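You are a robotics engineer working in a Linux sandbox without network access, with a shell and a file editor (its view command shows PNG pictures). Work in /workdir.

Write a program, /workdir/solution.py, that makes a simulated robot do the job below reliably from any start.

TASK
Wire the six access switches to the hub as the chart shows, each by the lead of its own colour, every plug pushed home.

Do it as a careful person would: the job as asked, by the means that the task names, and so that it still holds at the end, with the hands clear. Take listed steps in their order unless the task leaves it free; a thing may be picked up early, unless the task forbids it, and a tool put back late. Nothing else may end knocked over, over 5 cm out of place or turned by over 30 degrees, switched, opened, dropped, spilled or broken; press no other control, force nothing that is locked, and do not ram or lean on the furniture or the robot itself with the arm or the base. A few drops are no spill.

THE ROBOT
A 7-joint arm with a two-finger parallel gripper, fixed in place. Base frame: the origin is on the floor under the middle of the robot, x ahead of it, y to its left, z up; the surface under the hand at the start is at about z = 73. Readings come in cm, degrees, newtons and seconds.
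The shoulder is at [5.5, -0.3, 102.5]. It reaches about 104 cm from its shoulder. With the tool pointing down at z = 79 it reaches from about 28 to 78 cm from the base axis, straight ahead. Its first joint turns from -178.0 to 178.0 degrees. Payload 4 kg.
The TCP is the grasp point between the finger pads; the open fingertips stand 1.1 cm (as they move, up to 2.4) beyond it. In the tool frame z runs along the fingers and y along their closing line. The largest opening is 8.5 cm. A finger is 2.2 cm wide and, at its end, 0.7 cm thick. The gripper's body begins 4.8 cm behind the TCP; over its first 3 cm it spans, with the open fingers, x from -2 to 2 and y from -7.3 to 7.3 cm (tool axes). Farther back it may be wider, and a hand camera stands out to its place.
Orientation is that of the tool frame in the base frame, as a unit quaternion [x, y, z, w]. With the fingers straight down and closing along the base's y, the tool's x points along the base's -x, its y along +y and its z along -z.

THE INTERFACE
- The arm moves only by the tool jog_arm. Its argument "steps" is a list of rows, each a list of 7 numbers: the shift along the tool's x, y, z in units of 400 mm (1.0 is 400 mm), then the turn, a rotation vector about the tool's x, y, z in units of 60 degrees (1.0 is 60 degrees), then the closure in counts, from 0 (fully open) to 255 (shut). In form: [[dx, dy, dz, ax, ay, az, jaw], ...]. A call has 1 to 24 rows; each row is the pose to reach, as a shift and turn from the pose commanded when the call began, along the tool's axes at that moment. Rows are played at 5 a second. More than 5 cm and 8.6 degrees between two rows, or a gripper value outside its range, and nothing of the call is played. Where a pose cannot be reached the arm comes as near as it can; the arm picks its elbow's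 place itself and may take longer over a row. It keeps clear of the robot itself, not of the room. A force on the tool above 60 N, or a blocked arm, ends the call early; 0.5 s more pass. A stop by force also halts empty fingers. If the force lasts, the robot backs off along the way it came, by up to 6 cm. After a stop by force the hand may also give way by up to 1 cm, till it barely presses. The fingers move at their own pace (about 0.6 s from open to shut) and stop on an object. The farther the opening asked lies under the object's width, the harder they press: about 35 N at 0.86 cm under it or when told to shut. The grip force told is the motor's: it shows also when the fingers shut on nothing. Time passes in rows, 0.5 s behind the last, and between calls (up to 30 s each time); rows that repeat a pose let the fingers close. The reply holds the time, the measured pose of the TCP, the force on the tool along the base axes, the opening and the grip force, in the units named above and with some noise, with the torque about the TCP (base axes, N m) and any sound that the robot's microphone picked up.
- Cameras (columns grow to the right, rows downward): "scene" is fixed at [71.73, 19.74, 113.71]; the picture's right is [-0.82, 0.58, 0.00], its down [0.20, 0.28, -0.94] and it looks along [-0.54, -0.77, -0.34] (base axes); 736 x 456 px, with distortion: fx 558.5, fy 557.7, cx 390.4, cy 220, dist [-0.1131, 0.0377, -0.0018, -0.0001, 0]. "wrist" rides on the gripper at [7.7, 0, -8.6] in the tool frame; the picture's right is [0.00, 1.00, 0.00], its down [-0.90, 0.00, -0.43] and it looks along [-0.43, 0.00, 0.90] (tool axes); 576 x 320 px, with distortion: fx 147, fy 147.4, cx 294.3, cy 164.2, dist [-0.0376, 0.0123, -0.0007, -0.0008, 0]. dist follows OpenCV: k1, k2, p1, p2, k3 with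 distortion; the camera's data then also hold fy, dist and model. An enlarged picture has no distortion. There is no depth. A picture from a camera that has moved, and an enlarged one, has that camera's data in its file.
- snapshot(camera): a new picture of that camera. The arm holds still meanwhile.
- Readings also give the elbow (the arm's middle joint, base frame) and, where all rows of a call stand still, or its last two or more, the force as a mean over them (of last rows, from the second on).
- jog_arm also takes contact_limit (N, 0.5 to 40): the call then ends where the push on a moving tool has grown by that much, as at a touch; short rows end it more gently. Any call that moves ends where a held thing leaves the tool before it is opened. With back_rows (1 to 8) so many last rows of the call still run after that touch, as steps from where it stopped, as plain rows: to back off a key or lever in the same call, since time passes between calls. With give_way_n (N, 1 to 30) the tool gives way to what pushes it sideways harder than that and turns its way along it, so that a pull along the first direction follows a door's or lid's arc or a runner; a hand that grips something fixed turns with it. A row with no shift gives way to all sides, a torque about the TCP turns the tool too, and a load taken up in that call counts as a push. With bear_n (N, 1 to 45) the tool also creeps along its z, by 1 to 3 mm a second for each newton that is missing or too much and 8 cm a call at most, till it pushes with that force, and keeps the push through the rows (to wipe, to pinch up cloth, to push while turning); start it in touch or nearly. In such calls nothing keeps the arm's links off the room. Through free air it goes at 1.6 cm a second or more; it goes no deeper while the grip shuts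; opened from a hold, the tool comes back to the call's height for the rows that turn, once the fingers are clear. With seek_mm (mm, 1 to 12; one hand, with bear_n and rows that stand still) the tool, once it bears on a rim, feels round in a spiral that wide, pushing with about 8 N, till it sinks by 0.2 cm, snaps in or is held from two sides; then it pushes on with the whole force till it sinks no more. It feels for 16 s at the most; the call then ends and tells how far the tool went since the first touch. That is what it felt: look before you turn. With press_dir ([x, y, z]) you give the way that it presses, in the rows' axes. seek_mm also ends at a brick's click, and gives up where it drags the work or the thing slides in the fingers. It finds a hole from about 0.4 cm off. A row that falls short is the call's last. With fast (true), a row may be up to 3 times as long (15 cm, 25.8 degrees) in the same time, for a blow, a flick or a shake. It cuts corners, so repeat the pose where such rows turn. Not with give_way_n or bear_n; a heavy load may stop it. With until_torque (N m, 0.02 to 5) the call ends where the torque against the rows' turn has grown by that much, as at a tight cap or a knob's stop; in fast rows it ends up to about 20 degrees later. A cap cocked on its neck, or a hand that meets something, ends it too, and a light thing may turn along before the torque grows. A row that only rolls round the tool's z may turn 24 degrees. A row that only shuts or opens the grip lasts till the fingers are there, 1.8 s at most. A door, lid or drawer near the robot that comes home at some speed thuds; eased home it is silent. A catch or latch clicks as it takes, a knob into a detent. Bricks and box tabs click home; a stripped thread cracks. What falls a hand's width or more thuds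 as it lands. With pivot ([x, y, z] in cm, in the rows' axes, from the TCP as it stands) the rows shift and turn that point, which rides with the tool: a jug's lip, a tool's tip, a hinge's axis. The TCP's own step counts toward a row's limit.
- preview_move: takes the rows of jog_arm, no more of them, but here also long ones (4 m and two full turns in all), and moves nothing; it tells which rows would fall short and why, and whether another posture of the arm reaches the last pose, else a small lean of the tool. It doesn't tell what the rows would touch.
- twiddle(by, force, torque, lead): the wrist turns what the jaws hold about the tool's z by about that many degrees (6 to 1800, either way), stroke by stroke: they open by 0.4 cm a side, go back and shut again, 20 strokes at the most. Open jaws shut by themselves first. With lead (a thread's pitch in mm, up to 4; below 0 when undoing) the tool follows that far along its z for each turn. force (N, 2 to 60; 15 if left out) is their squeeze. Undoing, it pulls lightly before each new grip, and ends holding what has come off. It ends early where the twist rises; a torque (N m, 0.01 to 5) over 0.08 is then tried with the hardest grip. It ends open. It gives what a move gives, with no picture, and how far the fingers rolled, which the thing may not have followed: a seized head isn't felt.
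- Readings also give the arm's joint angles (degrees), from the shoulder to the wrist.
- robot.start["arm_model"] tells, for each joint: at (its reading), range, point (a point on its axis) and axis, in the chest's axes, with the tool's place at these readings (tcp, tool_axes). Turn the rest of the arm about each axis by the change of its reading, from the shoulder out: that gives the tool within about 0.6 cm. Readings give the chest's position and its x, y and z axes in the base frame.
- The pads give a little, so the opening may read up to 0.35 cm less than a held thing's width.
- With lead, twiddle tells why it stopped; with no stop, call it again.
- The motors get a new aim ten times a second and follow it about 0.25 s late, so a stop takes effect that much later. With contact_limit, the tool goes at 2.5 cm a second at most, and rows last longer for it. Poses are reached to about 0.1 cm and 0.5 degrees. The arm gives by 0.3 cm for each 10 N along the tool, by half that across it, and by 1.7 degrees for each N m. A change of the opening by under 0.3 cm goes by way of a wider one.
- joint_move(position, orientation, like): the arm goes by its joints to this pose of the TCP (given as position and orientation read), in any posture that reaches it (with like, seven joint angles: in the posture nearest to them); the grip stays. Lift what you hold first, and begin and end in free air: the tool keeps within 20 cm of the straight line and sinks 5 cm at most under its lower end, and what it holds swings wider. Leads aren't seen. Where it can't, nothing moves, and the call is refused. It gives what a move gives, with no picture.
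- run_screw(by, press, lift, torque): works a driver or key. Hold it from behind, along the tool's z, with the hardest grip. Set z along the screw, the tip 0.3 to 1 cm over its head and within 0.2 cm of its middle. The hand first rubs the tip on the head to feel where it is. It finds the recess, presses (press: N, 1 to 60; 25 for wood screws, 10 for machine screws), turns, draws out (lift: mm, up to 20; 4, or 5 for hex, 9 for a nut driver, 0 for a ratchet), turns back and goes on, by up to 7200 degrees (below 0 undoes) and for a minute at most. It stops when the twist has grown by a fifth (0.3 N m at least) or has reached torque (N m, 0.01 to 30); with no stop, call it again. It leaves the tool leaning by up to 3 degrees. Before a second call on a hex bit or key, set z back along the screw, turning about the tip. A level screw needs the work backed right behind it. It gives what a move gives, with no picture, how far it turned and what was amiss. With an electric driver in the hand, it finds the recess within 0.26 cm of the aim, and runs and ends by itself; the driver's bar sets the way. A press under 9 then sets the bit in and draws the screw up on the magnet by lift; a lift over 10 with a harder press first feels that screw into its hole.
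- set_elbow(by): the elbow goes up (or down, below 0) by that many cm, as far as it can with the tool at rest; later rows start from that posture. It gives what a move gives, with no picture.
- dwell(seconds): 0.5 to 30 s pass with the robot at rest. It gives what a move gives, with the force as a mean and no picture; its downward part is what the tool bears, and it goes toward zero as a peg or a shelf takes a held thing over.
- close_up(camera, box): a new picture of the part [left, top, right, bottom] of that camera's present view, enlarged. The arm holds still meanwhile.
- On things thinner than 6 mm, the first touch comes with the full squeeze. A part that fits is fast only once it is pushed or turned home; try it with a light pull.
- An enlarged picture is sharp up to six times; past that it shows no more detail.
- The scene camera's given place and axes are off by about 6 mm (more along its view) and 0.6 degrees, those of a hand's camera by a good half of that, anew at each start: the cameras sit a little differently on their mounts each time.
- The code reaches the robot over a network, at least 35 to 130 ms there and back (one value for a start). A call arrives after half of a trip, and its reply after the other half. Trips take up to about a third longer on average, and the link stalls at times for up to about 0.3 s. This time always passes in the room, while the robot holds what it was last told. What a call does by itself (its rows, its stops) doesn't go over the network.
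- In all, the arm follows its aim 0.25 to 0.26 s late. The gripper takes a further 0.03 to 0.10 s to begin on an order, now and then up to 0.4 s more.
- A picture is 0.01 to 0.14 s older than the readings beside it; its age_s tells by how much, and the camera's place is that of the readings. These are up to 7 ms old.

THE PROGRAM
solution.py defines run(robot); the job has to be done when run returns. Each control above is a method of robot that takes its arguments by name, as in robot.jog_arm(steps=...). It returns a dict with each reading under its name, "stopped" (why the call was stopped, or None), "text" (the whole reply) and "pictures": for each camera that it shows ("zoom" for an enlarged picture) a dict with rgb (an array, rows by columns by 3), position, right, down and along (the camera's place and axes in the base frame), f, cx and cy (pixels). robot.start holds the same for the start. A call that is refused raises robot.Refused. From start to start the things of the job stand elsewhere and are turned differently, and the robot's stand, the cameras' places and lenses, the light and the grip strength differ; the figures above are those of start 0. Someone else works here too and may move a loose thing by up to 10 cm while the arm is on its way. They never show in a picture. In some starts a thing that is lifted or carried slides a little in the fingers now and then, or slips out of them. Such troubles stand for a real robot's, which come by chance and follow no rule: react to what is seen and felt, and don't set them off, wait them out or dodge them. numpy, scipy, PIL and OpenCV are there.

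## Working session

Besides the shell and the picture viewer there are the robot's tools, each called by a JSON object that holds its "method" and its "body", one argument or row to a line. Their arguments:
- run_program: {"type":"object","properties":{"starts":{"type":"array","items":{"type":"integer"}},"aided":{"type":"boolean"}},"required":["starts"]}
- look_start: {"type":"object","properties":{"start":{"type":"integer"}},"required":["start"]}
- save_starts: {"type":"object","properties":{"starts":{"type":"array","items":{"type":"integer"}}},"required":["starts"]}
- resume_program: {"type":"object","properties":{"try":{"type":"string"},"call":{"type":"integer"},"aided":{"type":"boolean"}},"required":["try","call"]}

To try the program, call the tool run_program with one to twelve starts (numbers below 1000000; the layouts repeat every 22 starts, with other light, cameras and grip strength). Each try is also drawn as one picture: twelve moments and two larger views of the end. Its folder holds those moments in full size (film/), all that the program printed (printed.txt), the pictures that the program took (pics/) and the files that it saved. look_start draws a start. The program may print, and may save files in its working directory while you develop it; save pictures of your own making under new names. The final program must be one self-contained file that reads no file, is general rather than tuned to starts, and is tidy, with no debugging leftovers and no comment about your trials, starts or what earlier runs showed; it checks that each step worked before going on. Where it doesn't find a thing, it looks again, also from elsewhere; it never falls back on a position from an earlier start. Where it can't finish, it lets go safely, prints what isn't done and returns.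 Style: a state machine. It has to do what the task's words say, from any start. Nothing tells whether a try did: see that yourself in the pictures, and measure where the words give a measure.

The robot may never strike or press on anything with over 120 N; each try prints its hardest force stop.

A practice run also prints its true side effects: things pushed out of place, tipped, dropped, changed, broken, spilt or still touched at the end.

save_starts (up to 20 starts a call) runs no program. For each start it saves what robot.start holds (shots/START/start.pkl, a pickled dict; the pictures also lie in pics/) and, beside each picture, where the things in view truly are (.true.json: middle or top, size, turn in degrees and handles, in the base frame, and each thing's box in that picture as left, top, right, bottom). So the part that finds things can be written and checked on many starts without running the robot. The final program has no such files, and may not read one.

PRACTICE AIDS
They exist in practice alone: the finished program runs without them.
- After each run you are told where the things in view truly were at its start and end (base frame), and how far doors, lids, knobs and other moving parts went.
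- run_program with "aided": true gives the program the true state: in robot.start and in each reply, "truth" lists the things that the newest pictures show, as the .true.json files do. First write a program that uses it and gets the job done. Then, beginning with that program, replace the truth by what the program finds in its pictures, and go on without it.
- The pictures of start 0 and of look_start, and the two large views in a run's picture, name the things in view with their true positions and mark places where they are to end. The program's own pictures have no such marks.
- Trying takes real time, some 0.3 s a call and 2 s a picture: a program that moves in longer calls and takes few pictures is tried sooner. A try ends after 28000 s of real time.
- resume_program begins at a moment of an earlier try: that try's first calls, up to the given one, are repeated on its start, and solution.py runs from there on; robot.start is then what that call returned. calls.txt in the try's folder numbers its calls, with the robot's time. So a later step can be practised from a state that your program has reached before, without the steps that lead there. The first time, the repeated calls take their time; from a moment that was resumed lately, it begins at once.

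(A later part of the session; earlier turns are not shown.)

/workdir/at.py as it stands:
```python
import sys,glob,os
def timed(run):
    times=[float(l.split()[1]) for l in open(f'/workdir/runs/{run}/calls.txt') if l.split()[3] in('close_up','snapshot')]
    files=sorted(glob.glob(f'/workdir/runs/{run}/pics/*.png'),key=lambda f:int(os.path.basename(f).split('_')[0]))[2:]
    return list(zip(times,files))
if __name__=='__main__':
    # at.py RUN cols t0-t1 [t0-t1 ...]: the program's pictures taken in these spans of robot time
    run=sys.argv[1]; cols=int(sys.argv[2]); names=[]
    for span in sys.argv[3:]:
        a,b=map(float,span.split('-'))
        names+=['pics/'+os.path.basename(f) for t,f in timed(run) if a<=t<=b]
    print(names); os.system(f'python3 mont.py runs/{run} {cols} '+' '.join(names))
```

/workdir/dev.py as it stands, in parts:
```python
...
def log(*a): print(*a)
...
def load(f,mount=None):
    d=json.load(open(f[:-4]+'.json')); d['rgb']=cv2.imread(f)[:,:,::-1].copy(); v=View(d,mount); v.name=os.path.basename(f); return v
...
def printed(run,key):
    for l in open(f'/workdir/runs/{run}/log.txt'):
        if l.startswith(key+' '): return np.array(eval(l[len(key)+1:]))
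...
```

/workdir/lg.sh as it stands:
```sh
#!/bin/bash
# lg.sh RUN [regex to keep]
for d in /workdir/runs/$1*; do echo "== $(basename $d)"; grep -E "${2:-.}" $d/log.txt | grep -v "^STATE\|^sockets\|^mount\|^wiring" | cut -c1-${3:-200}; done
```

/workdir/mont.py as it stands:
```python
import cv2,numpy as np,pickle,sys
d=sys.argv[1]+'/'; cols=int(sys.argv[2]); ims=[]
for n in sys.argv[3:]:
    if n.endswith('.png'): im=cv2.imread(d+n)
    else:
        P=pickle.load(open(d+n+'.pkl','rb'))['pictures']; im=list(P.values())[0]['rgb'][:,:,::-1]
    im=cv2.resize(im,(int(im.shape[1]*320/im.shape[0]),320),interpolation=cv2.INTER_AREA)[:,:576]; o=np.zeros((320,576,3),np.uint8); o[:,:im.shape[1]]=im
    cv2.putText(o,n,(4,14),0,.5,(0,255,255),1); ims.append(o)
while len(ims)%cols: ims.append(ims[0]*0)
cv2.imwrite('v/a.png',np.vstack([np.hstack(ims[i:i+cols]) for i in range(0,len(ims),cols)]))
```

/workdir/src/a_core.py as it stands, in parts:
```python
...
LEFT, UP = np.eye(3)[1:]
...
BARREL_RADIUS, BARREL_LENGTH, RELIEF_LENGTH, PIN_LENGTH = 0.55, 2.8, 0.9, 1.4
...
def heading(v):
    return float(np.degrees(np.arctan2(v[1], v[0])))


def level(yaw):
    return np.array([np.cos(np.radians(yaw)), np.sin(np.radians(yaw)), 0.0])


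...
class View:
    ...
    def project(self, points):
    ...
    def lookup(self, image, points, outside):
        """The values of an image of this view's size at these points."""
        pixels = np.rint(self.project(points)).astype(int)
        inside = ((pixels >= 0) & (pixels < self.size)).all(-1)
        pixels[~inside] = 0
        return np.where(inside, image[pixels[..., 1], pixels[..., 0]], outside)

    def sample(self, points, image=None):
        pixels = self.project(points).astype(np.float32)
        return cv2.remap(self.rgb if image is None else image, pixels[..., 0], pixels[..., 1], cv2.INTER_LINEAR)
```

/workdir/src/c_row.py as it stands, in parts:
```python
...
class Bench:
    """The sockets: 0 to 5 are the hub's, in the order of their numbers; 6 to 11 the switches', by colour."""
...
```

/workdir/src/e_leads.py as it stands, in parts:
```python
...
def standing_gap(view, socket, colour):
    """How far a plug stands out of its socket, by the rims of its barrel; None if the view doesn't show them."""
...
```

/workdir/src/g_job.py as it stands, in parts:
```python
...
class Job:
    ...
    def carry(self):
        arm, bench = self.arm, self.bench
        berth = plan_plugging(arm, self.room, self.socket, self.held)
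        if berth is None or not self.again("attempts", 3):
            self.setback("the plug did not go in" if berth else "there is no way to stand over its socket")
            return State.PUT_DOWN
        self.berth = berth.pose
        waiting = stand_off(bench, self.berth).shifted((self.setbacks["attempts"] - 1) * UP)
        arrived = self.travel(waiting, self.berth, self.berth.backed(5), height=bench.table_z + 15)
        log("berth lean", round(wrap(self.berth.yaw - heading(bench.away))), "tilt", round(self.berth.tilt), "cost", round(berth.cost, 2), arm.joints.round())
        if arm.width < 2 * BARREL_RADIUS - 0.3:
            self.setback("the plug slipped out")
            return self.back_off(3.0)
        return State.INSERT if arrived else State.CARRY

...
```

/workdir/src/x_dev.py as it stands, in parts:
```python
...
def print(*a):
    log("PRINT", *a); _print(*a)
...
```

View /workdir/v/a.png

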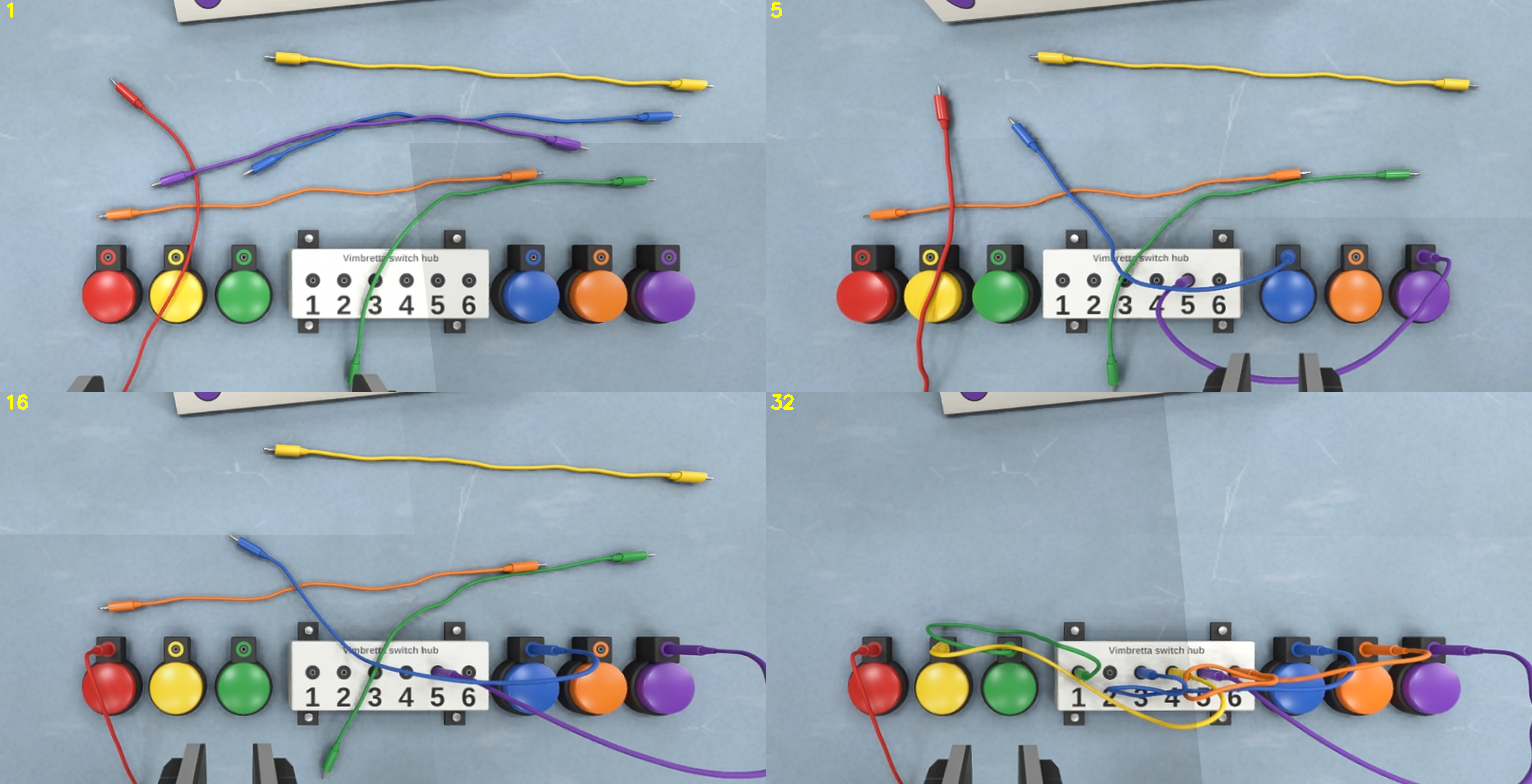

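```bash
cd /workdir && ./lg.sh 016_start5 "survey|chosen|PRINT|TRAVEL|lay|berth|push|pinched|shallow|released|inspect|seat|home" 150 | awk '/^survey/{printf "\n%s: ", $2; next} {printf "%s | ", $0}' | sed 's/berth lean/BL/g; s/cost [0-9.]* \[[^]]*\]//g; s/\[[ 0-9.e-]*\] \[[ 0-9.e-]*\]//g; s/array//g; s/stopped in row/row/g; s/the force on the tool changed by as much as was asked; the commanded pose now lies on the row.s line, as far along as the tool got/LIMIT/g' | cut -c1-330
```

```text
== 016_start5 | 
1: chosen PICK blue [27.2 18.5  2.4] to 10 cost 0.07 tilt 50 | BL 20 tilt 40  | push 0.01  heard: snap | released [ 1.4  1.1 -0.5] None gap 0.0 | 
2: chosen PINCH blue [-11.3  17.8   2.6] to None cost 0.94 tilt 25 | pinched 0.34 | lay (([-7.5, 16.4,  2.8]), 160) | 
3: chosen PICK blue [-9.3 17.   2.4] to 2 cost 0.37 tilt 50 | BL 0 tilt 40  | push 0.16  heard: snap | released [ 0.1 -0.8  0.3] None gap 0.14 | 
4: chosen PICK purple [29.6 24.5  2.4] to 11 cost 0.07 tilt 50 | BL 40 tilt 39  | push -0.01  heard: snap | released [0.1 0.2 0.5] None gap 0.0 | 
5: chosen PICK purple [-0.2 17.7  2.4] to 4 cost 0.07 tilt 50 | BL 0 tilt 39  | push 0.05  heard: snap | released [ 0.   0.5 -0.7] None gap -0.1 | 
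6: chosen PICK orange [17.8 14.4  2.4] to 7 cost 0.07 tilt 50 | BL 30 tilt 46  | push 0.03  heard: snap | released [0.  0.6 0. ] None gap -0.12000000000000001 | 
7: chosen PICK orange [-11.5  11.4   2.4] to 5 cost 0.88 tilt 50 | BL 0 tilt 39  | push 0.11  heard: snap | released [ 0.6 -0.5  0.3] None gap 0.16000000000000003 | 
8: chosen PICK yellow [-28.9  27.2   2.5] to 8 cost 1.86 tilt 44 | BL 0 tilt 40  | push 0.11  heard: snap | released [ 0.5 -0.8  0. ] None gap 0.020000000000000018 | 
9: chosen PICK yellow [ 4.7 24.   2.4] to 3 cost 0.07 tilt 50 | BL 10 tilt 39  | push 0.42   | push -0.58  heard: snap | released [0.9 0.2 0.1] row 2: the force on the tool changed by as much as was asked; the commanded pose now lies on the row's line, as far  | 
10: chosen PICK red [-13.2  12.9   2.8] to None cost 0.0 tilt 0 | shallow 1.07 | lay (([-3. , 14. ,  2.8]), -180) | 
11: chosen PICK red [-7.1 16.1  3.2] to 6 cost 0.0 tilt 33 | BL 0 tilt 41  | push 0.09  heard: snap | released [-0.8  0.2  0.4] None gap 0.020000000000000018 | 
12: chosen PINCH red [-2.5  4.   6.1] to None cost 1.83 tilt 25 | pinched 0.32 | lay (([-7.8, 15.2,  2.8]), 20) | 
13: chosen PICK red [ 0.8 19.7  2.4] to 1 cost 0.07 tilt 50 | BL 0 tilt 39  | push 0.15  heard: snap | released [-0.3 -0.1  0.5] None gap 0.14 | 
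14: chosen PICK green [-21.1  17.3   2.4] to 9 cost 0.07 tilt 50 | BL 0 tilt 39  | push 0.09  heard: snap | released [1.  0.1 1. ] None gap 0.0 | 
15: 
16: chosen PINCH green [-8.2 -1.1  7.8] to None cost 11.44 tilt 45 | pinched 0.28 | lay (([ 6.3, 12.8,  2.6]), 20) | TRAVEL FAILED 2 None   [ 42.884   | 
17: chosen PINCH green [-3.5  3.1  5.5] to None cost 6.19 tilt 25 | pinched 0.27 | lay (([ 7.2, 13.2,  2.8]), -160) | TRAVEL FAILED 1 row 1: the force on the tool changed by as much as was asked; the commanded pose now lies on the row's line, as far along a | 
18: chosen PICK green [15.1 -6.6  2.8] to None cost 3.22 tilt 0 | shallow 1.07 | lay (([15.7, 14.2,  2.6]), -160) | 
19: chosen PICK green [19.2 11.4  3.3] to 0 cost 2.5 tilt 30 | PRINT green lead: the fingers did not shut on the plug alone | 
20: chosen PICK green [21.  12.3  2.8] to None cost 2.56 tilt 0 | shallow 1.06 | lay (([14.3, 15.8,  2.6]), 20) | 
21: chosen PICK green [15.2 14.7  2.8] to None cost 0.0 tilt 0 | shallow 1.07 | lay (([15. , 16. ,  2.8]), 20) | 
22: chosen PICK green [16.8 14.9  2.4] to 0 cost 3.4 tilt 50 | PRINT green lead: there is no room for the fingers | 
23: chosen PICK green [16.7 14.9  2.4] to 0 cost 3.07 tilt 50 | PRINT green lead: there is no room for the fingers | 
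24: chosen PINCH green [13.9 13.2  3.1] to None cost 2.49 tilt 25 | pinched 0.33 | lay (([ 9.3, 13.9,  2.8]), 20) | 
25: chosen PINCH green [12.4 14.7  4.2] to None cost 0.41 tilt 25 | pinched 0.33 | lay (([10.9, 14.5,  2.8]), 20) | 
26: chosen PINCH green [1.9 7.5 2.6] to None cost 3.44 tilt 25 | pinched 0.31 | lay (([ 7.2, 15.2,  2.8]), 20) | TRAVEL FAILED 2 None   [ 16.422   | 
27: chosen PINCH green [1.1 6.  2.7] to None cost 4.72 tilt 0 | pinched 0.01 | PRINT green lead: the fingers missed the cable | 
28: 
29: chosen PINCH green [3.5 7.9 2.6] to None cost 6.01 tilt 25 | pinched 0.3 | lay (([ 7.2, 15.2,  2.8]), 20) | TRAVEL FAILED 2 None   [ 16.422   | 
30: chosen PINCH green [-0.3  4.9  3.3] to None cost 6.9 tilt 0 | pinched 0.32 | lay (([ 5.6, 16.7,  2.5]), 40) | TRAVEL FAILED 2 None   [-27.464   | 
31: chosen PICK green [14.4  9.1  2.8] to None cost 3.74 tilt 0 | PRINT green lead: the plug is not where it was seen | 
32: chosen PICK green [14.1  8.9  2.8] to None cost 2.46 tilt 0 | PRINT green lead: the plug is not where it was seen | 
33: chosen PINCH green [2.  7.  3.8] to None cost 3.7 tilt 0 | pinched 0.29 | lay (([ 7.2, 15.2,  2.5]), 20) | 
34: chosen PINCH green [-7.7  2.3  8.6] to None cost 5.3 tilt 25 | pinched 0.32 | lay (([ 7.2, 15.2,  2.8]), 20) | 
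35: inspect 0 35 {} | inspect -30 35 {} | inspect 30 35 {} | inspect -60 35 {} | seat 9 0.11536559158568593 0.01 | PRINT green lead: a plug has come out | released [-0.5  0.7  1.2] None gap None | 
36: chosen PINCH green [ 6.9 10.1  2.6] to None cost 4.9 tilt 25 | pinched 0.37 | lay (([ 8.3, 14. ,  2.8]), -180) | 
37: chosen PICK green [0.6 6.1 2.4] to 9 cost 1.5 tilt 50 | PRINT green lead: the plug is not where it was seen | 
38: chosen PICK green [0.1 8.4 2.4] to 9 cost 0.07 tilt 50 | PRINT green lead: something is in the fingers' way | 
39: chosen PINCH green [6.3 7.5 3.4] to None cost 0.85 tilt 25 | pinched 0.33 | lay (([ 8.2, 14. ,  2.8]), -180) | TRAVEL FAILED 4 None   [-25.326   | 
40: chosen PINCH green [11.3  7.4  6.3] to None cost 1.0 tilt 25 | pinched 0.3 | lay (([14. , 14. ,  2.8]), 0) | 
41: chosen PICK green [13.3  8.2  2.8] to None cost 0.54 tilt 0 | shallow 1.08 | lay (([12. , 14. ,  2.6]), -180) | 
42: chosen PINCH green [12.9 17.1  2.8] to None cost 0.22 tilt 25 | PRINT green lead: something is in the fingers' way | 
43: chosen PINCH green [7.8 7.4 9.3] to None cost 1.61 tilt 25 | pinched 0.31 | lay (([ 4.8, 14. ,  2.8]), 0) | 
44: chosen PINCH green [9.6 6.2 9.1] to None cost 1.53 tilt 25 | pinched 0.33 | lay (([18.7, 14. ,  2.8]), 0) | 
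45: chosen PINCH green [11.4 12.2  7.6] to None cost 1.57 tilt 25 | pinched 0.32 | lay (([ 8.1, 14. ,  2.8]), -180) | 
46: chosen PICK green [11.   8.4  2.5] to 9 cost 3.24 tilt 44 | PRINT green lead: there is no room for the fingers | 
47: chosen PICK green [10.9 10.2  2.5] to 9 cost 2.45 tilt 44 | PRINT green lead: the plug is not where it was seen | 
48: chosen PICK green [10.9 10.5  2.5] to 9 cost 2.34 tilt 44 | PRINT green lead: the plug is not where it was seen | 
49: chosen PICK green [11.   8.4  2.5] to 9 cost 3.21 tilt 44 | PRINT green lead: there is no room for the fingers | 
50: chosen PICK green [11.   8.4  2.5] to 9 cost 3.17 tilt 44 | PRINT green lead: there is no room for the fingers | 
51: chosen PINCH green [12.6 10.1  8.4] to None cost 1.36 tilt 25 | pinched 0.33 | lay (([17.3, 16. ,  2.8]), -180) | 
52: chosen PINCH green [14.7 11.2  4.5] to None cost 1.56 tilt 25 | pinched 0.02 | PRINT green lead: the fingers missed the cable | 
53: chosen PINCH green [17.  14.   4.3] to None cost 0.66 tilt 0 | pinched 0.29 | lay (([17.5, 14. ,  2.5]), 0) | 
54: chosen PICK green [17.3 12.1  2.8] to None cost 0.0 tilt 0 | PRINT green lead: something is in the fingers' way | 
55: chosen PICK green [17.8 12.4  3.2] to None cost 0.7 tilt 0 | PRINT green lead: something is in the fingers' way | 
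56: chosen PINCH green [10.1 17.2  2.6] to None cost 1.77 tilt 25 | pinched 0.28 | lay (([ 9.7, 16. ,  2.8]), 0) | 
57: chosen PICK green [16.5 13.7  2.8] to None cost 0.7 tilt 0 | PRINT green lead: something is in the fingers' way | 
58: chosen PINCH green [ 9.  13.4  8.3] to None cost 0.36 tilt 25 | pinched 0.0 | PRINT green lead: the fingers missed the cable | 
59: chosen PINCH green [15.6 16.   2.6] to None cost 3.24 tilt 25 | pinched 0.32 | lay (([20.5, 14. ,  2.8]), 0) | 
60: chosen PINCH green [ 7.4 12.2  4.9] to None cost 3.95 tilt 25 | pinched 0.27 | lay (([-5.3, 14. ,  2.8]), -180) | 
61: chosen PICK green [ 7.7 14.6  2.4] to 9 cost 0.86 tilt 50 | PRINT green lead: the plug is not where it was seen | 
62: chosen PICK green [ 7.5 14.6  2.4] to 9 cost 0.73 tilt 50 | PRINT green lead: the plug is not where it was seen | 
63: chosen PINCH green [ 5.9 15.3  3. ] to None cost 0.25 tilt 25 | pinched 0.3 | lay (([ 2.4, 14. ,  2.8]), 0) | 
64: chosen PICK green [ 6.  13.   2.4] to 9 cost 0.09 tilt 50 | PRINT green lead: something is in the fingers' way | 
65: chosen PICK green [ 6.  12.9  2.4] to 9 cost 0.09 tilt 50 | PRINT green lead: something is in the fingers' way | 
66: chosen PICK green [ 6.  12.9  2.4] to 9 cost 0.1 tilt 50 | BL 0 tilt 40  | push 0.04  heard: snap | released [ 0.3  0.6 -0.4] None gap 0.0 | 
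67: chosen PICK green [ 8.9 15.4  2.5] to 0 cost 1.14 tilt 44 | BL 0 tilt 46  | BL 0 tilt 46  | push 0.45   | push -0.34  heard: snap | released [-0.4 -0.9 -1. ] row 3: the force on the tool changed by as much as was asked; the commanded pose now lies on the row's line, as f | 
68: inspect 0 35 {8: 0.02, 9: 0.02, 6: 0.02} | inspect 0 35 {0: 0.0, 2: 0.14, 5: 0.14} | inspect -30 35 {0: 0.0, 2: 0.14, 5: 0.14, 1: 0.1} | inspect 30 35 {0: 0.0, 2: 0.14, 5: 0.14, 1: 0.1, 3: 0.04} | inspect -60 35 {0: 0.0, 2: 0.14, 5: 0.14, 1: 0.1, 3: 0.04} | seat 2 0.1390978633215525 1.07 | push -0.0   | push -0.63   | releas
69: inspect 0 35 {8: 0.02, 9: 0.04, 6: 0.02} | inspect 0 35 {0: -0.14, 2: 0.04, 5: 0.16} | inspect -30 35 {0: -0.14, 2: 0.04, 5: 0.16, 1: 0.12} | inspect 30 35 {0: -0.14, 2: 0.04, 5: 0.16, 1: 0.12, 3: 0.06} | inspect -60 35 {0: -0.14, 2: 0.04, 5: 0.16, 1: 0.12, 3: 0.06} | seat 1 0.19931608046044857 1.07 | push 0.08   | push -0.4
70: inspect 0 35 {8: 0.04, 9: 0.02, 6: 0.02} | inspect 0 35 {0: -0.14, 2: 0.06, 5: 0.16} | inspect -30 35 {0: -0.14, 2: 0.06, 5: 0.16, 1: 0.02} | inspect 30 35 {0: -0.14, 2: 0.06, 5: 0.16, 1: 0.02, 3: 0.06} | inspect -60 35 {0: -0.14, 2: 0.06, 5: 0.16, 1: 0.02, 3: 0.06} | released [0.  0.3 0.2] None gap None | 
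71: inspect 0 35 {8: 0.02, 9: 0.02, 6: 0.0} | inspect 0 35 {0: -0.14, 2: 0.08, 5: 0.18} | inspect -30 35 {0: -0.14, 2: 0.08, 5: 0.18, 1: 0.0, 4: 0.12} | inspect 30 35 {0: -0.14, 2: 0.08, 5: 0.18, 1: 0.0, 4: 0.12, 3: 0.06} | released [0.6 0.4 0. ] None gap None | 
72: inspect 0 35 {8: 0.02, 9: 0.02, 6: 0.02} | inspect 0 35 {0: -0.14, 2: 0.04, 5: 0.14} | inspect -30 35 {0: -0.14, 2: 0.04, 5: 0.14, 1: 0.02, 3: 0.04, 4: 0.16} | PRINT The plug in hub socket 5 was pushed but is not seen to be home. | seat 5 0.10221621781563783 1.08 | push -0.05   | push -0.34   | released [-0.3  0.4 -0.5] None
73: inspect 0 35 {8: 0.02, 9: 0.02, 6: 0.02} | inspect 0 35 {0: -0.14, 2: 0.06, 5: 0.08} | inspect -30 35 {0: -0.14, 2: 0.06, 5: 0.08, 1: 0.02, 4: 0.16} | inspect 30 35 {0: -0.14, 2: 0.06, 5: 0.08, 1: 0.02, 4: 0.16, 3: 0.06} | PRINT The plug in hub socket 5 was pushed but is not seen to be home. | inspect 15 35 {10: -0.02, 11: 0
```

```bash
cd /workdir && ls runs | tail -9; grep -n -B8 -A8 "TRAVEL FAILED" runs/016_start1/log.txt | cut -c1-420 | grep -v "  rank\|  move" | head -40; cat t15.py
```

```text
015_start7
016_start1
016_start10
016_start11
016_start13
016_start15
016_start21
016_start5
016_start7
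232-berth lean 40 tilt 40 cost 0.88 [-56.  65.  -1.  52.  31.  92.  43.]
233-STATE INSERT t=683.9 real=627
234-hold tip [ 0.04  0.04 -0.01] tilt [0.1 0.1] fit 0.91 w 1.08
235-dab 0 0 0.78 [-0.05 -0.02] [-0.25 -0.32  2.51]
236-push 0.02 [-0.07 -0.02] [-0.03  0.82  9.62] heard: snap
237-STATE RELEASE t=698.7 real=651
238-released [-0.9 -0.1 -0.5] None gap -0.08
239-STATE SURVEY t=703.5 real=659
240:TRAVEL FAILED 1 stopped in row 1: the arm was blocked; the commanded pose is now the measured one [ 23.33 -50.16  86.76] [ 25.306 -51.545  94.477] [ 11.653 -57.1   101.728] [-51.8  63.1   2.9  52.7  30.9  98.1  41.6] [-52.153  54.564   1.038  51.447  30.868  98.706  41.6  ] [-1.4  0.8 -5.6]
241-STATE SURVEY t=707.0 real=664
242:TRAVEL FAILED 1 stopped in row 1: the force on the tool changed by as much as was asked; the commanded pose now lies on the row's line, as far along as the tool got [ 23.73 -50.72  90.11] [ 25.325 -51.585  94.478] [ 11.653 -57.1   101.728] [-52.9  60.8   3.4  48.8  28.3 101.5  44.2] [-51.579  54.72    2.471  51.227  29.999  98.562  42.2  ] [-3.6 -0.2 -5.6]
243-STATE SURVEY t=710.6 real=669
244-survey 11
245-STATE CHOOSE t=726.2 real=683
250-chosen PICK yellow [-26.6  27.3   2.4] to 8 cost 1.28 tilt 50
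from dev import *
from at import timed
for r in ('015_start0','015_start6'):
    mount=printed(r,'mount'); b=Bench(printed(r,'sockets')); W={0:1,2:3,3:0,4:2,1:5,5:4}; C={**{v:k for k,v in W.items()},**{6+k:k for k in range(6)}}
    vs=[(idx,load(f,mount)) for idx,(t,f) in zip(np.concatenate(b.groups()),timed(r)[-12:])]
    for d in (0,0.15,0.3,0.8):
        print(r,d,[None if (g:=standing_gap(v,b.sockets[i]-d*UP,C[i])) is None else round(float(g),2) for i,v in vs])
for r in ('015_start0','015_start6','015_start7'):
    for n in range(2,22):
        if not os.path.exists(f'runs/{r}/survey{n:02d}.pkl'): break
        arm,b,ch,vs,home=state(r,n)
        sh=lambda i:np.median([np.mean(v.lookup(v.labels,b.sockets[i]+np.outer(np.arange(0.9,3.3,0.2),UP),-1)==C[i]) for v in vs])
        print(n,'home min %.2f'%min(sh(i) for i in home),'open max %.2f'%max([0]+[sh(i) for i in range(12) if i not in home]),end=' | ')
    print()
```

```bash
cd /workdir && python3 mont.py runs/016_start1 2 f09_released.png f10_released.png f11_released.png f12_released.png; awk '$2>695 && $2<712' runs/016_start1/calls.txt | cut -c1-200
```

```text
566 696.5 s jog_arm
567 698.7 s jog_arm
568 700.3 s jog_arm
569 703.5 s jog_arm
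570 703.5 s close_up
571 703.6 s close_up
572 704.9 s joint_move
573 705.9 s jog_arm
574 707.0 s joint_move
575 708.2 s joint_move
576 709.4 s jog_arm
577 710.6 s joint_move
578 711.9 s joint_move
```

View /workdir/v/a.png

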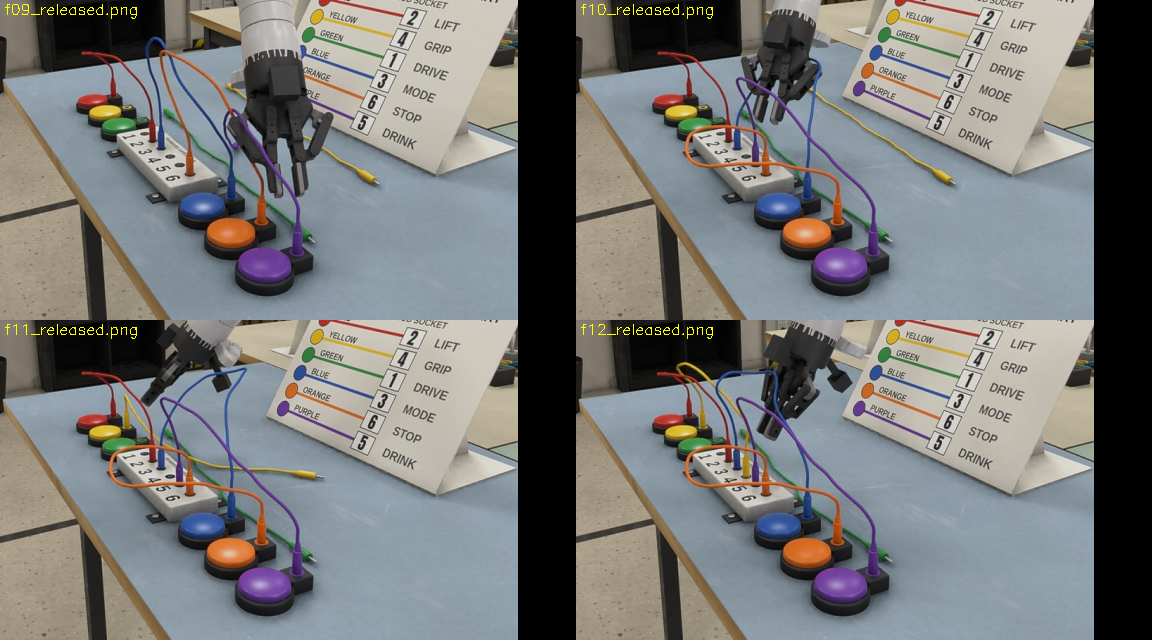

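```bash
cd /workdir && for s in 1 7 10 13 21; do echo == $s; grep "^inspect\|^seat\|PRINT\|STATE INSPECT" runs/016_start$s/log.txt | cut -c1-150 | head -24; done
```

```text
== 1
PRINT orange lead: something is in the fingers' way
STATE INSPECT t=1034.4 real=1042
inspect 0 25 {8: 0.04, 9: 0.04, 6: 0.04}
inspect 30 35 {0: 0.1, 1: 0.06, 2: 0.16, 3: 0.06, 4: 0.1, 5: 0.08}
seat 2 0.21840528094483602 1.1
STATE INSPECT t=1083.6 real=1102
inspect 0 25 {8: 0.08, 9: 0.02, 6: 0.06}
inspect 0 25 {0: 0.04, 1: 0.04, 2: 0.06, 3: 0.02, 4: 0.04, 5: 0.06}
inspect 60 35 {10: 0.08, 11: 0.0, 7: 0.02}
PRINT All six leads are plugged in.
== 7
STATE INSPECT t=1007.9 real=964
inspect 0 25 {8: 0.08, 9: 0.04, 6: 0.08}
inspect 0 25 {0: 0.02, 3: 0.0, 4: 0.04, 5: 0.02}
inspect 30 35 {0: 0.02, 3: 0.0, 4: 0.04, 5: 0.02, 1: 0.12}
inspect -30 25 {0: 0.02, 3: 0.0, 4: 0.04, 5: 0.02, 1: 0.12}
inspect 60 35 {0: 0.02, 3: 0.0, 4: 0.04, 5: 0.02, 1: 0.12}
seat 1 0.34654627138137073 1.1
STATE INSPECT t=1076.4 real=1039
inspect 0 25 {8: 0.18, 9: 0.02, 6: -0.02}
seat 8 0.28808101783334905 1.08
STATE INSPECT t=1117.2 real=1069
inspect 0 25 {8: -0.02, 9: 0.02, 6: 0.0}
inspect 0 25 {0: 0.0, 3: 0.04, 4: 0.08, 5: 0.06}
inspect 30 35 {0: 0.0, 3: 0.04, 4: 0.08, 5: 0.06}
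inspect -30 25 {0: 0.0, 3: 0.04, 4: 0.08, 5: 0.06, 2: -0.04}
inspect 60 35 {0: 0.0, 3: 0.04, 4: 0.08, 5: 0.06, 2: -0.04}
PRINT The plug in hub socket 2 was pushed but is not seen to be home.
inspect 60 35 {10: 0.02, 11: -0.02, 7: 0.0}
PRINT All six leads are plugged in.
== 10
STATE INSPECT t=950.2 real=903
inspect -15 35 {8: 0.0, 9: 0.02, 6: 0.02}
inspect 0 35 {0: 0.04, 1: 0.06, 2: 0.1, 3: 0.08, 4: 0.1, 5: 0.08}
inspect 30 35 {10: 0.04, 11: 0.0, 7: 0.02}
PRINT All six leads are plugged in.
== 13
STATE INSPECT t=1049.9 real=1065
inspect 0 25 {8: 0.06, 9: 0.08, 6: 0.04}
inspect 0 25 {0: 0.0, 2: 0.06, 3: 0.08, 4: 0.12, 5: 0.1}
inspect 30 35 {0: 0.0, 2: 0.06, 3: 0.08, 4: 0.12, 5: 0.1}
inspect -30 25 {0: 0.0, 2: 0.06, 3: 0.08, 4: 0.12, 5: 0.1}
inspect 60 35 {0: 0.0, 2: 0.06, 3: 0.08, 4: 0.12, 5: 0.1}
STATE INSPECT t=1103.2 real=1111
inspect 0 25 {8: 0.02, 9: 0.0, 6: -0.06}
inspect 0 25 {0: 0.0, 2: 0.02, 3: 0.04, 4: 0.08, 5: 0.08}
inspect 30 35 {0: 0.0, 2: 0.02, 3: 0.04, 4: 0.08, 5: 0.08}
inspect -30 25 {0: 0.0, 2: 0.02, 3: 0.04, 4: 0.08, 5: 0.08}
inspect 60 35 {0: 0.0, 2: 0.02, 3: 0.04, 4: 0.08, 5: 0.08, 1: 0.04}
inspect 60 35 {10: 0.04, 11: 0.08, 7: 0.06}
PRINT All six leads are plugged in.
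== 21
PRINT blue lead: the fingers did not shut on the plug alone
STATE INSPECT t=935.5 real=904
inspect 0 35 {8: 0.04, 9: 0.0, 6: 0.04}
inspect 0 35 {2: 0.08, 3: 0.08, 4: 0.1, 5: 0.08}
inspect -30 35 {2: 0.08, 3: 0.08, 4: 0.1, 5: 0.08}
inspect 30 35 {2: 0.08, 3: 0.08, 4: 0.1, 5: 0.08}
inspect -60 35 {2: 0.08, 3: 0.08, 4: 0.1, 5: 0.08, 0: -0.14}
STATE INSPECT t=983.3 real=955
inspect 0 35 {8: 0.1, 9: 0.02, 6: 0.02}
inspect 0 35 {2: 0.06, 3: 0.06, 4: 0.08, 5: 0.06}
inspect -30 35 {2: 0.06, 3: 0.06, 4: 0.08, 5: 0.06, 0: 0.14, 1: -0.14}
seat 0 -0.03066911752510748 1.06
STATE INSPECT t=1031.0 real=1010
inspect 0 35 {8: 0.04, 9: 0.04, 6: 0.04}
inspect 0 35 {0: 0.02, 3: 0.06, 4: 0.06, 5: 0.06}
inspect -30 35 {0: 0.02, 3: 0.06, 4: 0.06, 5: 0.06}
inspect 30 35 {0: 0.02, 3: 0.06, 4: 0.06, 5: 0.06}
inspect -60 35 {0: 0.02, 3: 0.06, 4: 0.06, 5: 0.06}
PRINT The plug in hub socket 2 was pushed but is not seen to be home.
STATE INSPECT t=1088.3 real=1061
inspect 0 35 {8: 0.08, 9: 0.04, 6: 0.0}
inspect 0 35 {0: 0.0, 2: 0.08, 3: 0.08, 4: 0.1, 5: 0.08}
inspect -30 35 {0: 0.0, 2: 0.08, 3: 0.08, 4: 0.1, 5: 0.08}
inspect 30 35 {0: 0.0, 2: 0.08, 3: 0.08, 4: 0.1, 5: 0.08}
```

```bash
cd /workdir && grep -n "STATE" runs/016_start21/log.txt | tail -22 | head -12; python3 - <<'E'
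from at import timed
import os
T=timed('016_start21')
print([(t,os.path.basename(f)) for t,f in T if 935<t<975])
E
```

```text
304:STATE INSERT t=905.9 real=858
309:STATE RELEASE t=917.3 real=883
311:STATE SURVEY t=922.3 real=891
313:STATE CHOOSE t=935.5 real=904
314:STATE INSPECT t=935.5 real=904
320:STATE SEAT t=956.3 real=923
321:STATE RELEASE t=965.1 real=932
323:STATE SURVEY t=969.1 real=941
325:STATE CHOOSE t=983.3 real=955
326:STATE INSPECT t=983.3 real=955
330:STATE SEAT t=998.0 real=969
334:STATE RELEASE t=1013.2 real=989
[(935.5, '867_zoom.png'), (935.6, '868_zoom.png'), (935.7, '869_zoom.png'), (935.8, '870_zoom.png'), (941.8, '874_zoom.png'), (941.9, '875_zoom.png'), (941.9, '876_zoom.png'), (946.7, '880_zoom.png'), (947.1, '881_zoom.png'), (947.1, '882_zoom.png'), (947.2, '883_zoom.png'), (947.3, '884_zoom.png'), (947.4, '885_zoom.png'), (949.4, '887_zoom.png'), (949.5, '888_zoom.png'), (952.1, '890_zoom.png'), (952.2, '891_zoom.png'), (956.4, '894_zoom.png'), (956.4, '895_zoom.png'), (969.2, '904_zoom.png'), (969.2, '905_zoom.png'), (974.9, '910_zoom.png')]
```

```bash
cd /workdir && python3 mont.py runs/016_start21 3 pics/880_zoom.png pics/881_zoom.png pics/882_zoom.png pics/887_zoom.png pics/888_zoom.png pics/890_zoom.png pics/891_zoom.png pics/894_zoom.png pics/895_zoom.png
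```

```text
(no output)
```

View /workdir/v/a.png

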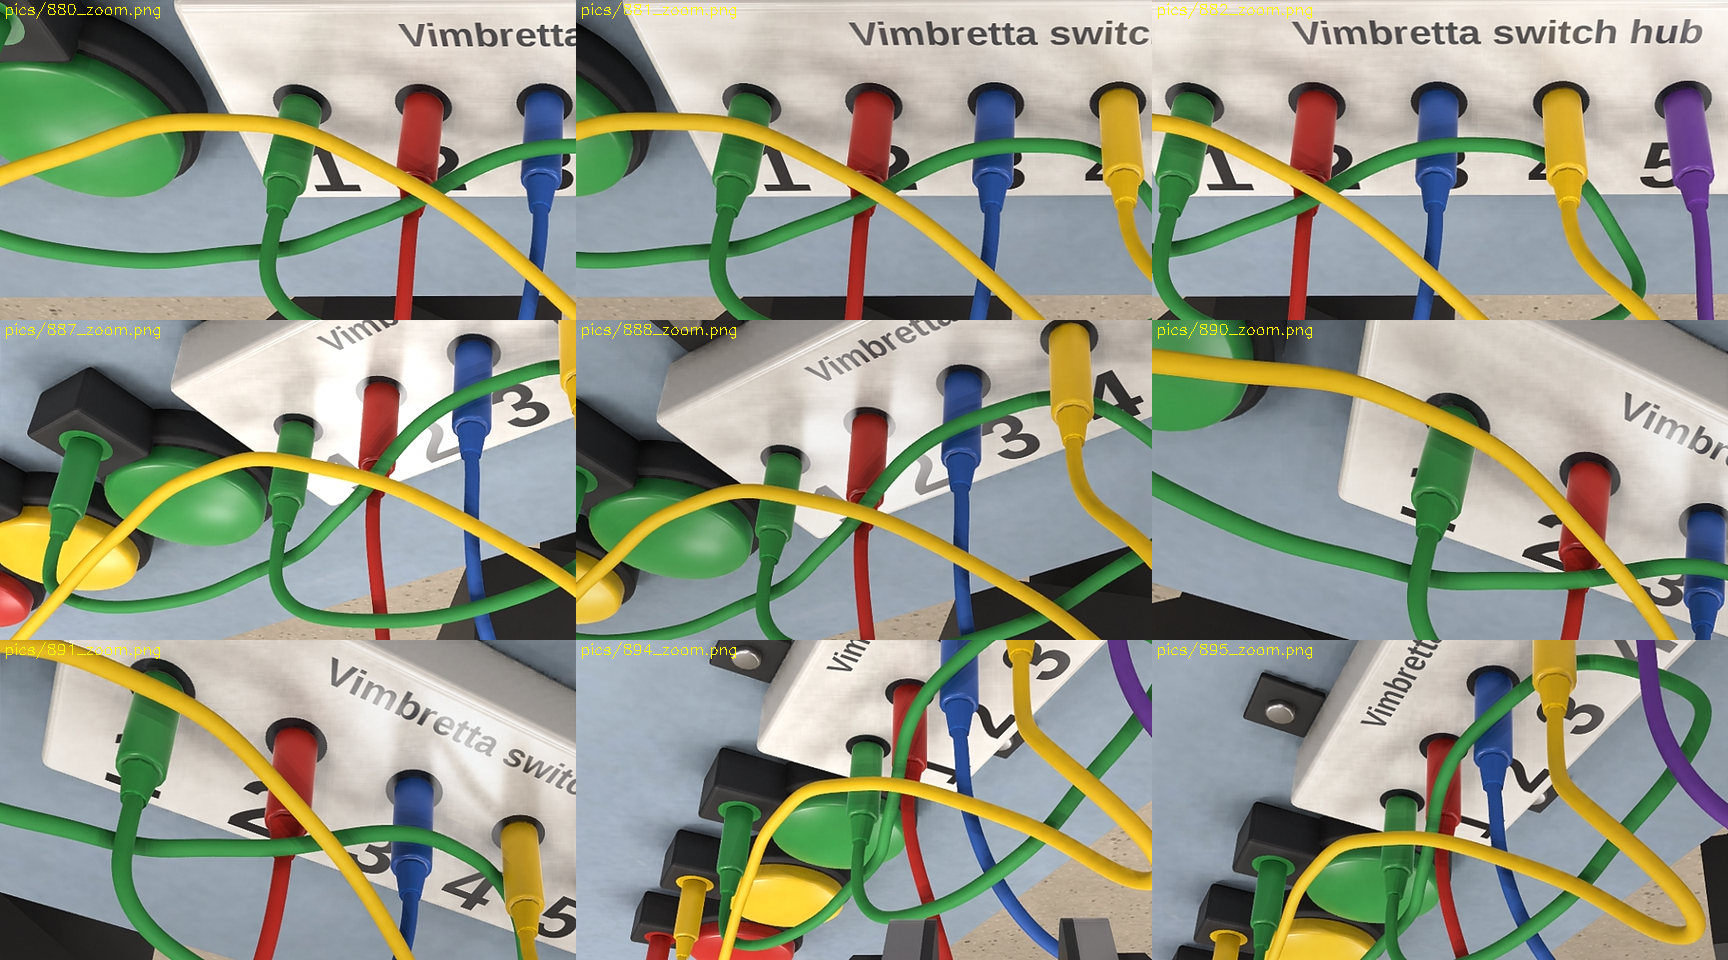

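```bash
cd /workdir && cat > t17.py <<'E'
from dev import *
from at import timed
W={0:1,2:3,3:0,4:2,1:5,5:4}; C={**{v:k for k,v in W.items()},**{6+k:k for k in range(6)}}
def inspections(r):
    mount=printed(r,'mount'); b=Bench(printed(r,'sockets'))
    st=[(l.split()[1],float(l.split()[2][2:])) for l in open(f'runs/{r}/log.txt') if l.startswith('STATE')]
    spans=[(a[1],c[1]) for a,c in zip(st,st[1:]) if a[0]=='INSPECT']
    out=[]
    for t,f in timed(r):
        for k,(a,c) in enumerate(spans):
            if a+2<t<=c+0.15:
                v=load(f,mount); i=np.linalg.norm(v.project(b.sockets+2*UP)-v.size/2,axis=1).argmin(); out.append((k,i,v,b.sockets[i]))
    return out
def new_gap(view, socket, colour, dbg=False):
    gaps = np.arange(-0.2, PIN_LENGTH, 0.02)
    toward = heading(view.place - socket)
    rims = socket + np.array([0.54 * level(toward + arc) for arc in range(-50, 51, 10)]) + gaps[:, None, None] * UP
    shades = cv2.GaussianBlur(np.sqrt(view.rgb.astype(np.float32) + 4), (0, 0), 0.8)
    def edge(height):
        step = view.sample(rims + (height + 0.05) * UP, shades) - view.sample(rims + (height - 0.05) * UP, shades)
        return np.median(np.linalg.norm(step, axis=2), axis=1)
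    def share(height, *labels):
        return np.isin(view.lookup(view.labels, rims + height * UP, -1), labels).mean(1)
    foot, shoulder = edge(0), np.max([edge(BARREL_LENGTH + play) for play in (-0.1, -0.05, 0)], 0)
    shown = np.min([share(-0.25, -1, colour), share(-0.1, -1, colour), share(0.15, colour), share(0.4, colour), *(1 - share(height, -1) for height in (0.9, 1.5, 2.4))], 0) > 0.7
    match = np.sqrt(foot) * np.clip(shoulder, 0.2, 0.5) * shown
    best = match.argmax()
    if dbg: return gaps[best], match[best], foot[best], shoulder[best]
    return gaps[best] if match[best] > 0.2 and gaps[best] > -0.13 else None
if __name__=='__main__':
  f=lambda g:' None' if g is None else '%5.2f'%g
  for r in sys.argv[1:]:
    print(r)
    for k,i,v,s in inspections(r):
        o=standing_gap(v,s,C[i]); d=new_gap(v,s,C[i],True); n=new_gap(v,s,C[i]); n3=new_gap(v,s-0.4*UP,C[i])
        if o is None or n is None or abs(o-n)>0.03 or n3 is None or abs(n3-n-0.4)>0.05 or d[2]<1: print(' ',k,i,v.name,'old',f(o),'new',f(n),'+.4',f(n3),np.round(d,2))
E
python3 t17.py 016_start21 016_start7 016_start13 016_start1 | cut -c1-110
```

```text
016_start21
  0 0 880_zoom.png old  None new  0.14 +.4  0.54 [0.14 1.05 4.38 1.5 ]
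  0 1 881_zoom.png old  None new  0.10 +.4  0.50 [0.1  0.81 2.65 1.49]
  0 0 887_zoom.png old  None new  0.16 +.4  0.56 [0.16 1.   4.02 1.6 ]
  0 1 888_zoom.png old  None new  0.10 +.4  0.50 [0.1  0.78 2.42 1.28]
  0 0 890_zoom.png old  None new  None +.4  None [-0.2   0.    0.74  0.07]
  0 1 891_zoom.png old  None new  0.12 +.4  0.52 [0.12 0.85 2.88 1.1 ]
  0 0 894_zoom.png old -0.14 new  0.14 +.4  0.54 [0.14 1.06 4.49 2.17]
  0 1 895_zoom.png old  None new -0.10 +.4  0.30 [-0.1   0.83  2.74  0.5 ]
  1 0 938_zoom.png old  None new  1.28 +.4  None [1.28 0.31 0.37 0.52]
  1 1 939_zoom.png old  None new  0.08 +.4  0.48 [0.08 0.84 2.83 2.18]
  1 1 946_zoom.png old -0.14 new  0.10 +.4  0.50 [0.1  0.78 2.42 1.57]
  2 1 995_zoom.png old  None new  0.10 +.4  0.50 [0.1  0.81 2.65 1.61]
  2 2 996_zoom.png old  None new  0.08 +.4  0.48 [0.08 0.79 2.5  3.07]
  2 1 1003_zoom.png old  None new  0.08 +.4  0.48 [0.08 0.78 2.44 1.93]
  2 2 1004_zoom.png old  None new  0.08 +.4  0.48 [0.08 0.74 2.19 2.52]
  2 1 1008_zoom.png old  None new  None +.4  None [-0.2   0.    1.87  0.1 ]
  2 2 1009_zoom.png old  None new  0.08 +.4  0.48 [0.08 0.78 2.42 2.71]
  2 1 1014_zoom.png old  None new  0.08 +.4  0.48 [0.08 0.79 2.48 0.74]
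  3 1 1060_zoom.png old  None new  0.10 +.4  0.50 [0.1  0.8  2.55 1.75]
  3 1 1066_zoom.png old  None new  0.08 +.4  0.48 [0.08 0.78 2.43 2.56]
  3 1 1068_zoom.png old  None new  None +.4  None [-0.2   0.    2.92  0.08]
  3 1 1071_zoom.png old  None new  0.08 +.4  0.48 [0.08 0.79 2.5  1.03]
016_start7
  0 1 888_zoom.png old  None new  0.02 +.4  0.42 [0.02 0.72 2.07 0.76]
  0 2 889_zoom.png old  None new  None +.4  None [-0.2   0.    0.36  0.17]
  0 2 897_zoom.png old  None new  0.10 +.4  0.50 [0.1  0.72 2.07 1.4 ]
  0 2 902_zoom.png old  None new  None +.4  None [0.52 0.16 0.63 0.21]
  0 2 907_zoom.png old  None new  0.06 +.4  0.46 [0.06 0.66 1.74 1.28]
  2 1 997_zoom.png old  None new  None +.4  None [-0.2   0.    0.51  0.15]
  2 2 998_zoom.png old  None new  None +.4  None [1.22 0.18 0.13 0.65]
  2 1 1003_zoom.png old  None new -0.04 +.4  0.36 [-0.04  0.35  0.74  0.4 ]
  2 2 1004_zoom.png old  None new  0.18 +.4  0.58 [0.18 0.47 0.89 3.24]
  2 1 1007_zoom.png old  None new  0.28 +.4  0.68 [0.28 0.39 0.61 1.47]
  2 1 1011_zoom.png old  None new  0.12 +.4  0.52 [0.12 0.83 2.76 2.46]
016_start13
  0 1 888_zoom.png old  None new  None +.4  None [-0.2   0.    0.56  0.52]
  0 1 894_zoom.png old  None new  0.12 +.4  0.52 [0.12 0.81 2.62 1.95]
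  0 1 897_zoom.png old  None new  None +.4  None [-0.2   0.    1.6   0.12]
  1 1 943_zoom.png old  None new  None +.4  None [-0.2   0.    0.35  0.75]
  1 1 949_zoom.png old  None new  0.10 +.4  0.50 [0.1  0.83 2.79 1.89]
  1 1 952_zoom.png old  None new  None +.4  None [-0.2   0.    2.22  0.12]
016_start1
```

```bash
cd /workdir && sed -i 's/share(0.15, colour)/share(0.1, colour)/' t17.py && cat > t18.py <<'E'
from t17 import *
for r in sys.argv[1:]:
    R=[(i,new_gap(v,s,C[i],True),standing_gap(v,s,C[i]),v.name) for k,i,v,s in inspections(r)]
    for hub in (True,False):
        X=[(i,d,o,n) for i,d,o,n in R if (i<6)==hub and d[1]>0]
        print(r,'hub' if hub else 'sw',len(X),'foot pct',np.percentile([d[2] for _,d,_,_ in X],[0,5,20,50]).round(2),'gap pct',np.percentile([d[0] for _,d,_,_ in X if d[2]>1.2],[0,10,50,90,100]).round(2),'weak',[(int(i),round(float(d[0]),2),round(float(d[2]),1),round(float(d[3]),1)) for i,d,o,n in X if d[2]<1.2])
E
python3 t18.py 016_start21 016_start7 016_start13 016_start1 016_start10 016_start5| cut -c1-420
```

```text
016_start21 hub 37 foot pct [0.37 2.21 2.44 2.64] gap pct [-0.    0.06  0.08  0.13  0.16] weak [(0, 1.28, 0.4, 0.5)]
016_start21 sw 14 foot pct [2.01 2.35 3.28 3.6 ] gap pct [-0.04 -0.01  0.04  0.07  0.1 ] weak []
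016_start7 hub 18 foot pct [0.13 0.53 1.16 1.91] gap pct [-0.04 -0.    0.04  0.11  0.12] weak [(2, 0.52, 0.6, 0.2), (2, 1.22, 0.1, 0.7), (2, 0.18, 0.9, 3.2), (1, 0.28, 0.6, 1.5)]
016_start7 sw 8 foot pct [2.13 2.14 2.22 2.53] gap pct [-0.02 -0.01  0.03  0.11  0.18] weak []
016_start13 hub 13 foot pct [1.6  1.66 1.91 2.42] gap pct [-0.    0.    0.08  0.12  0.12] weak []
016_start13 sw 7 foot pct [1.74 1.83 2.06 2.18] gap pct [-0.06 -0.02  0.04  0.07  0.08] weak []
016_start1 hub 7 foot pct [1.93 1.97 2.07 2.17] gap pct [0.02 0.03 0.04 0.08 0.1 ] weak []
016_start1 sw 8 foot pct [2.48 2.55 2.71 2.84] gap pct [-0.    0.01  0.04  0.08  0.08] weak []
016_start10 hub 6 foot pct [1.93 2.03 2.33 2.53] gap pct [0.04 0.05 0.08 0.1  0.1 ] weak []
016_start10 sw 4 foot pct [2.42 2.57 3.02 3.51] gap pct [-0.    0.01  0.02  0.03  0.04] weak []
016_start5 hub 51 foot pct [0.11 0.21 2.19 3.3 ] gap pct [-0.06 -0.    0.06  0.14  0.18] weak [(1, 0.54, 0.6, 0.1), (1, 0.58, 0.7, 0.1), (1, 1.08, 0.1, 0.6), (3, 1.0, 0.1, 0.5), (1, 1.04, 0.1, 0.5), (3, 0.26, 0.8, 1.4), (1, 1.02, 0.4, 0.4), (1, 1.02, 0.3, 0.5)]
016_start5 sw 19 foot pct [2.67 3.08 3.28 3.74] gap pct [-0.02  0.02  0.02  0.02  0.04] weak []
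```

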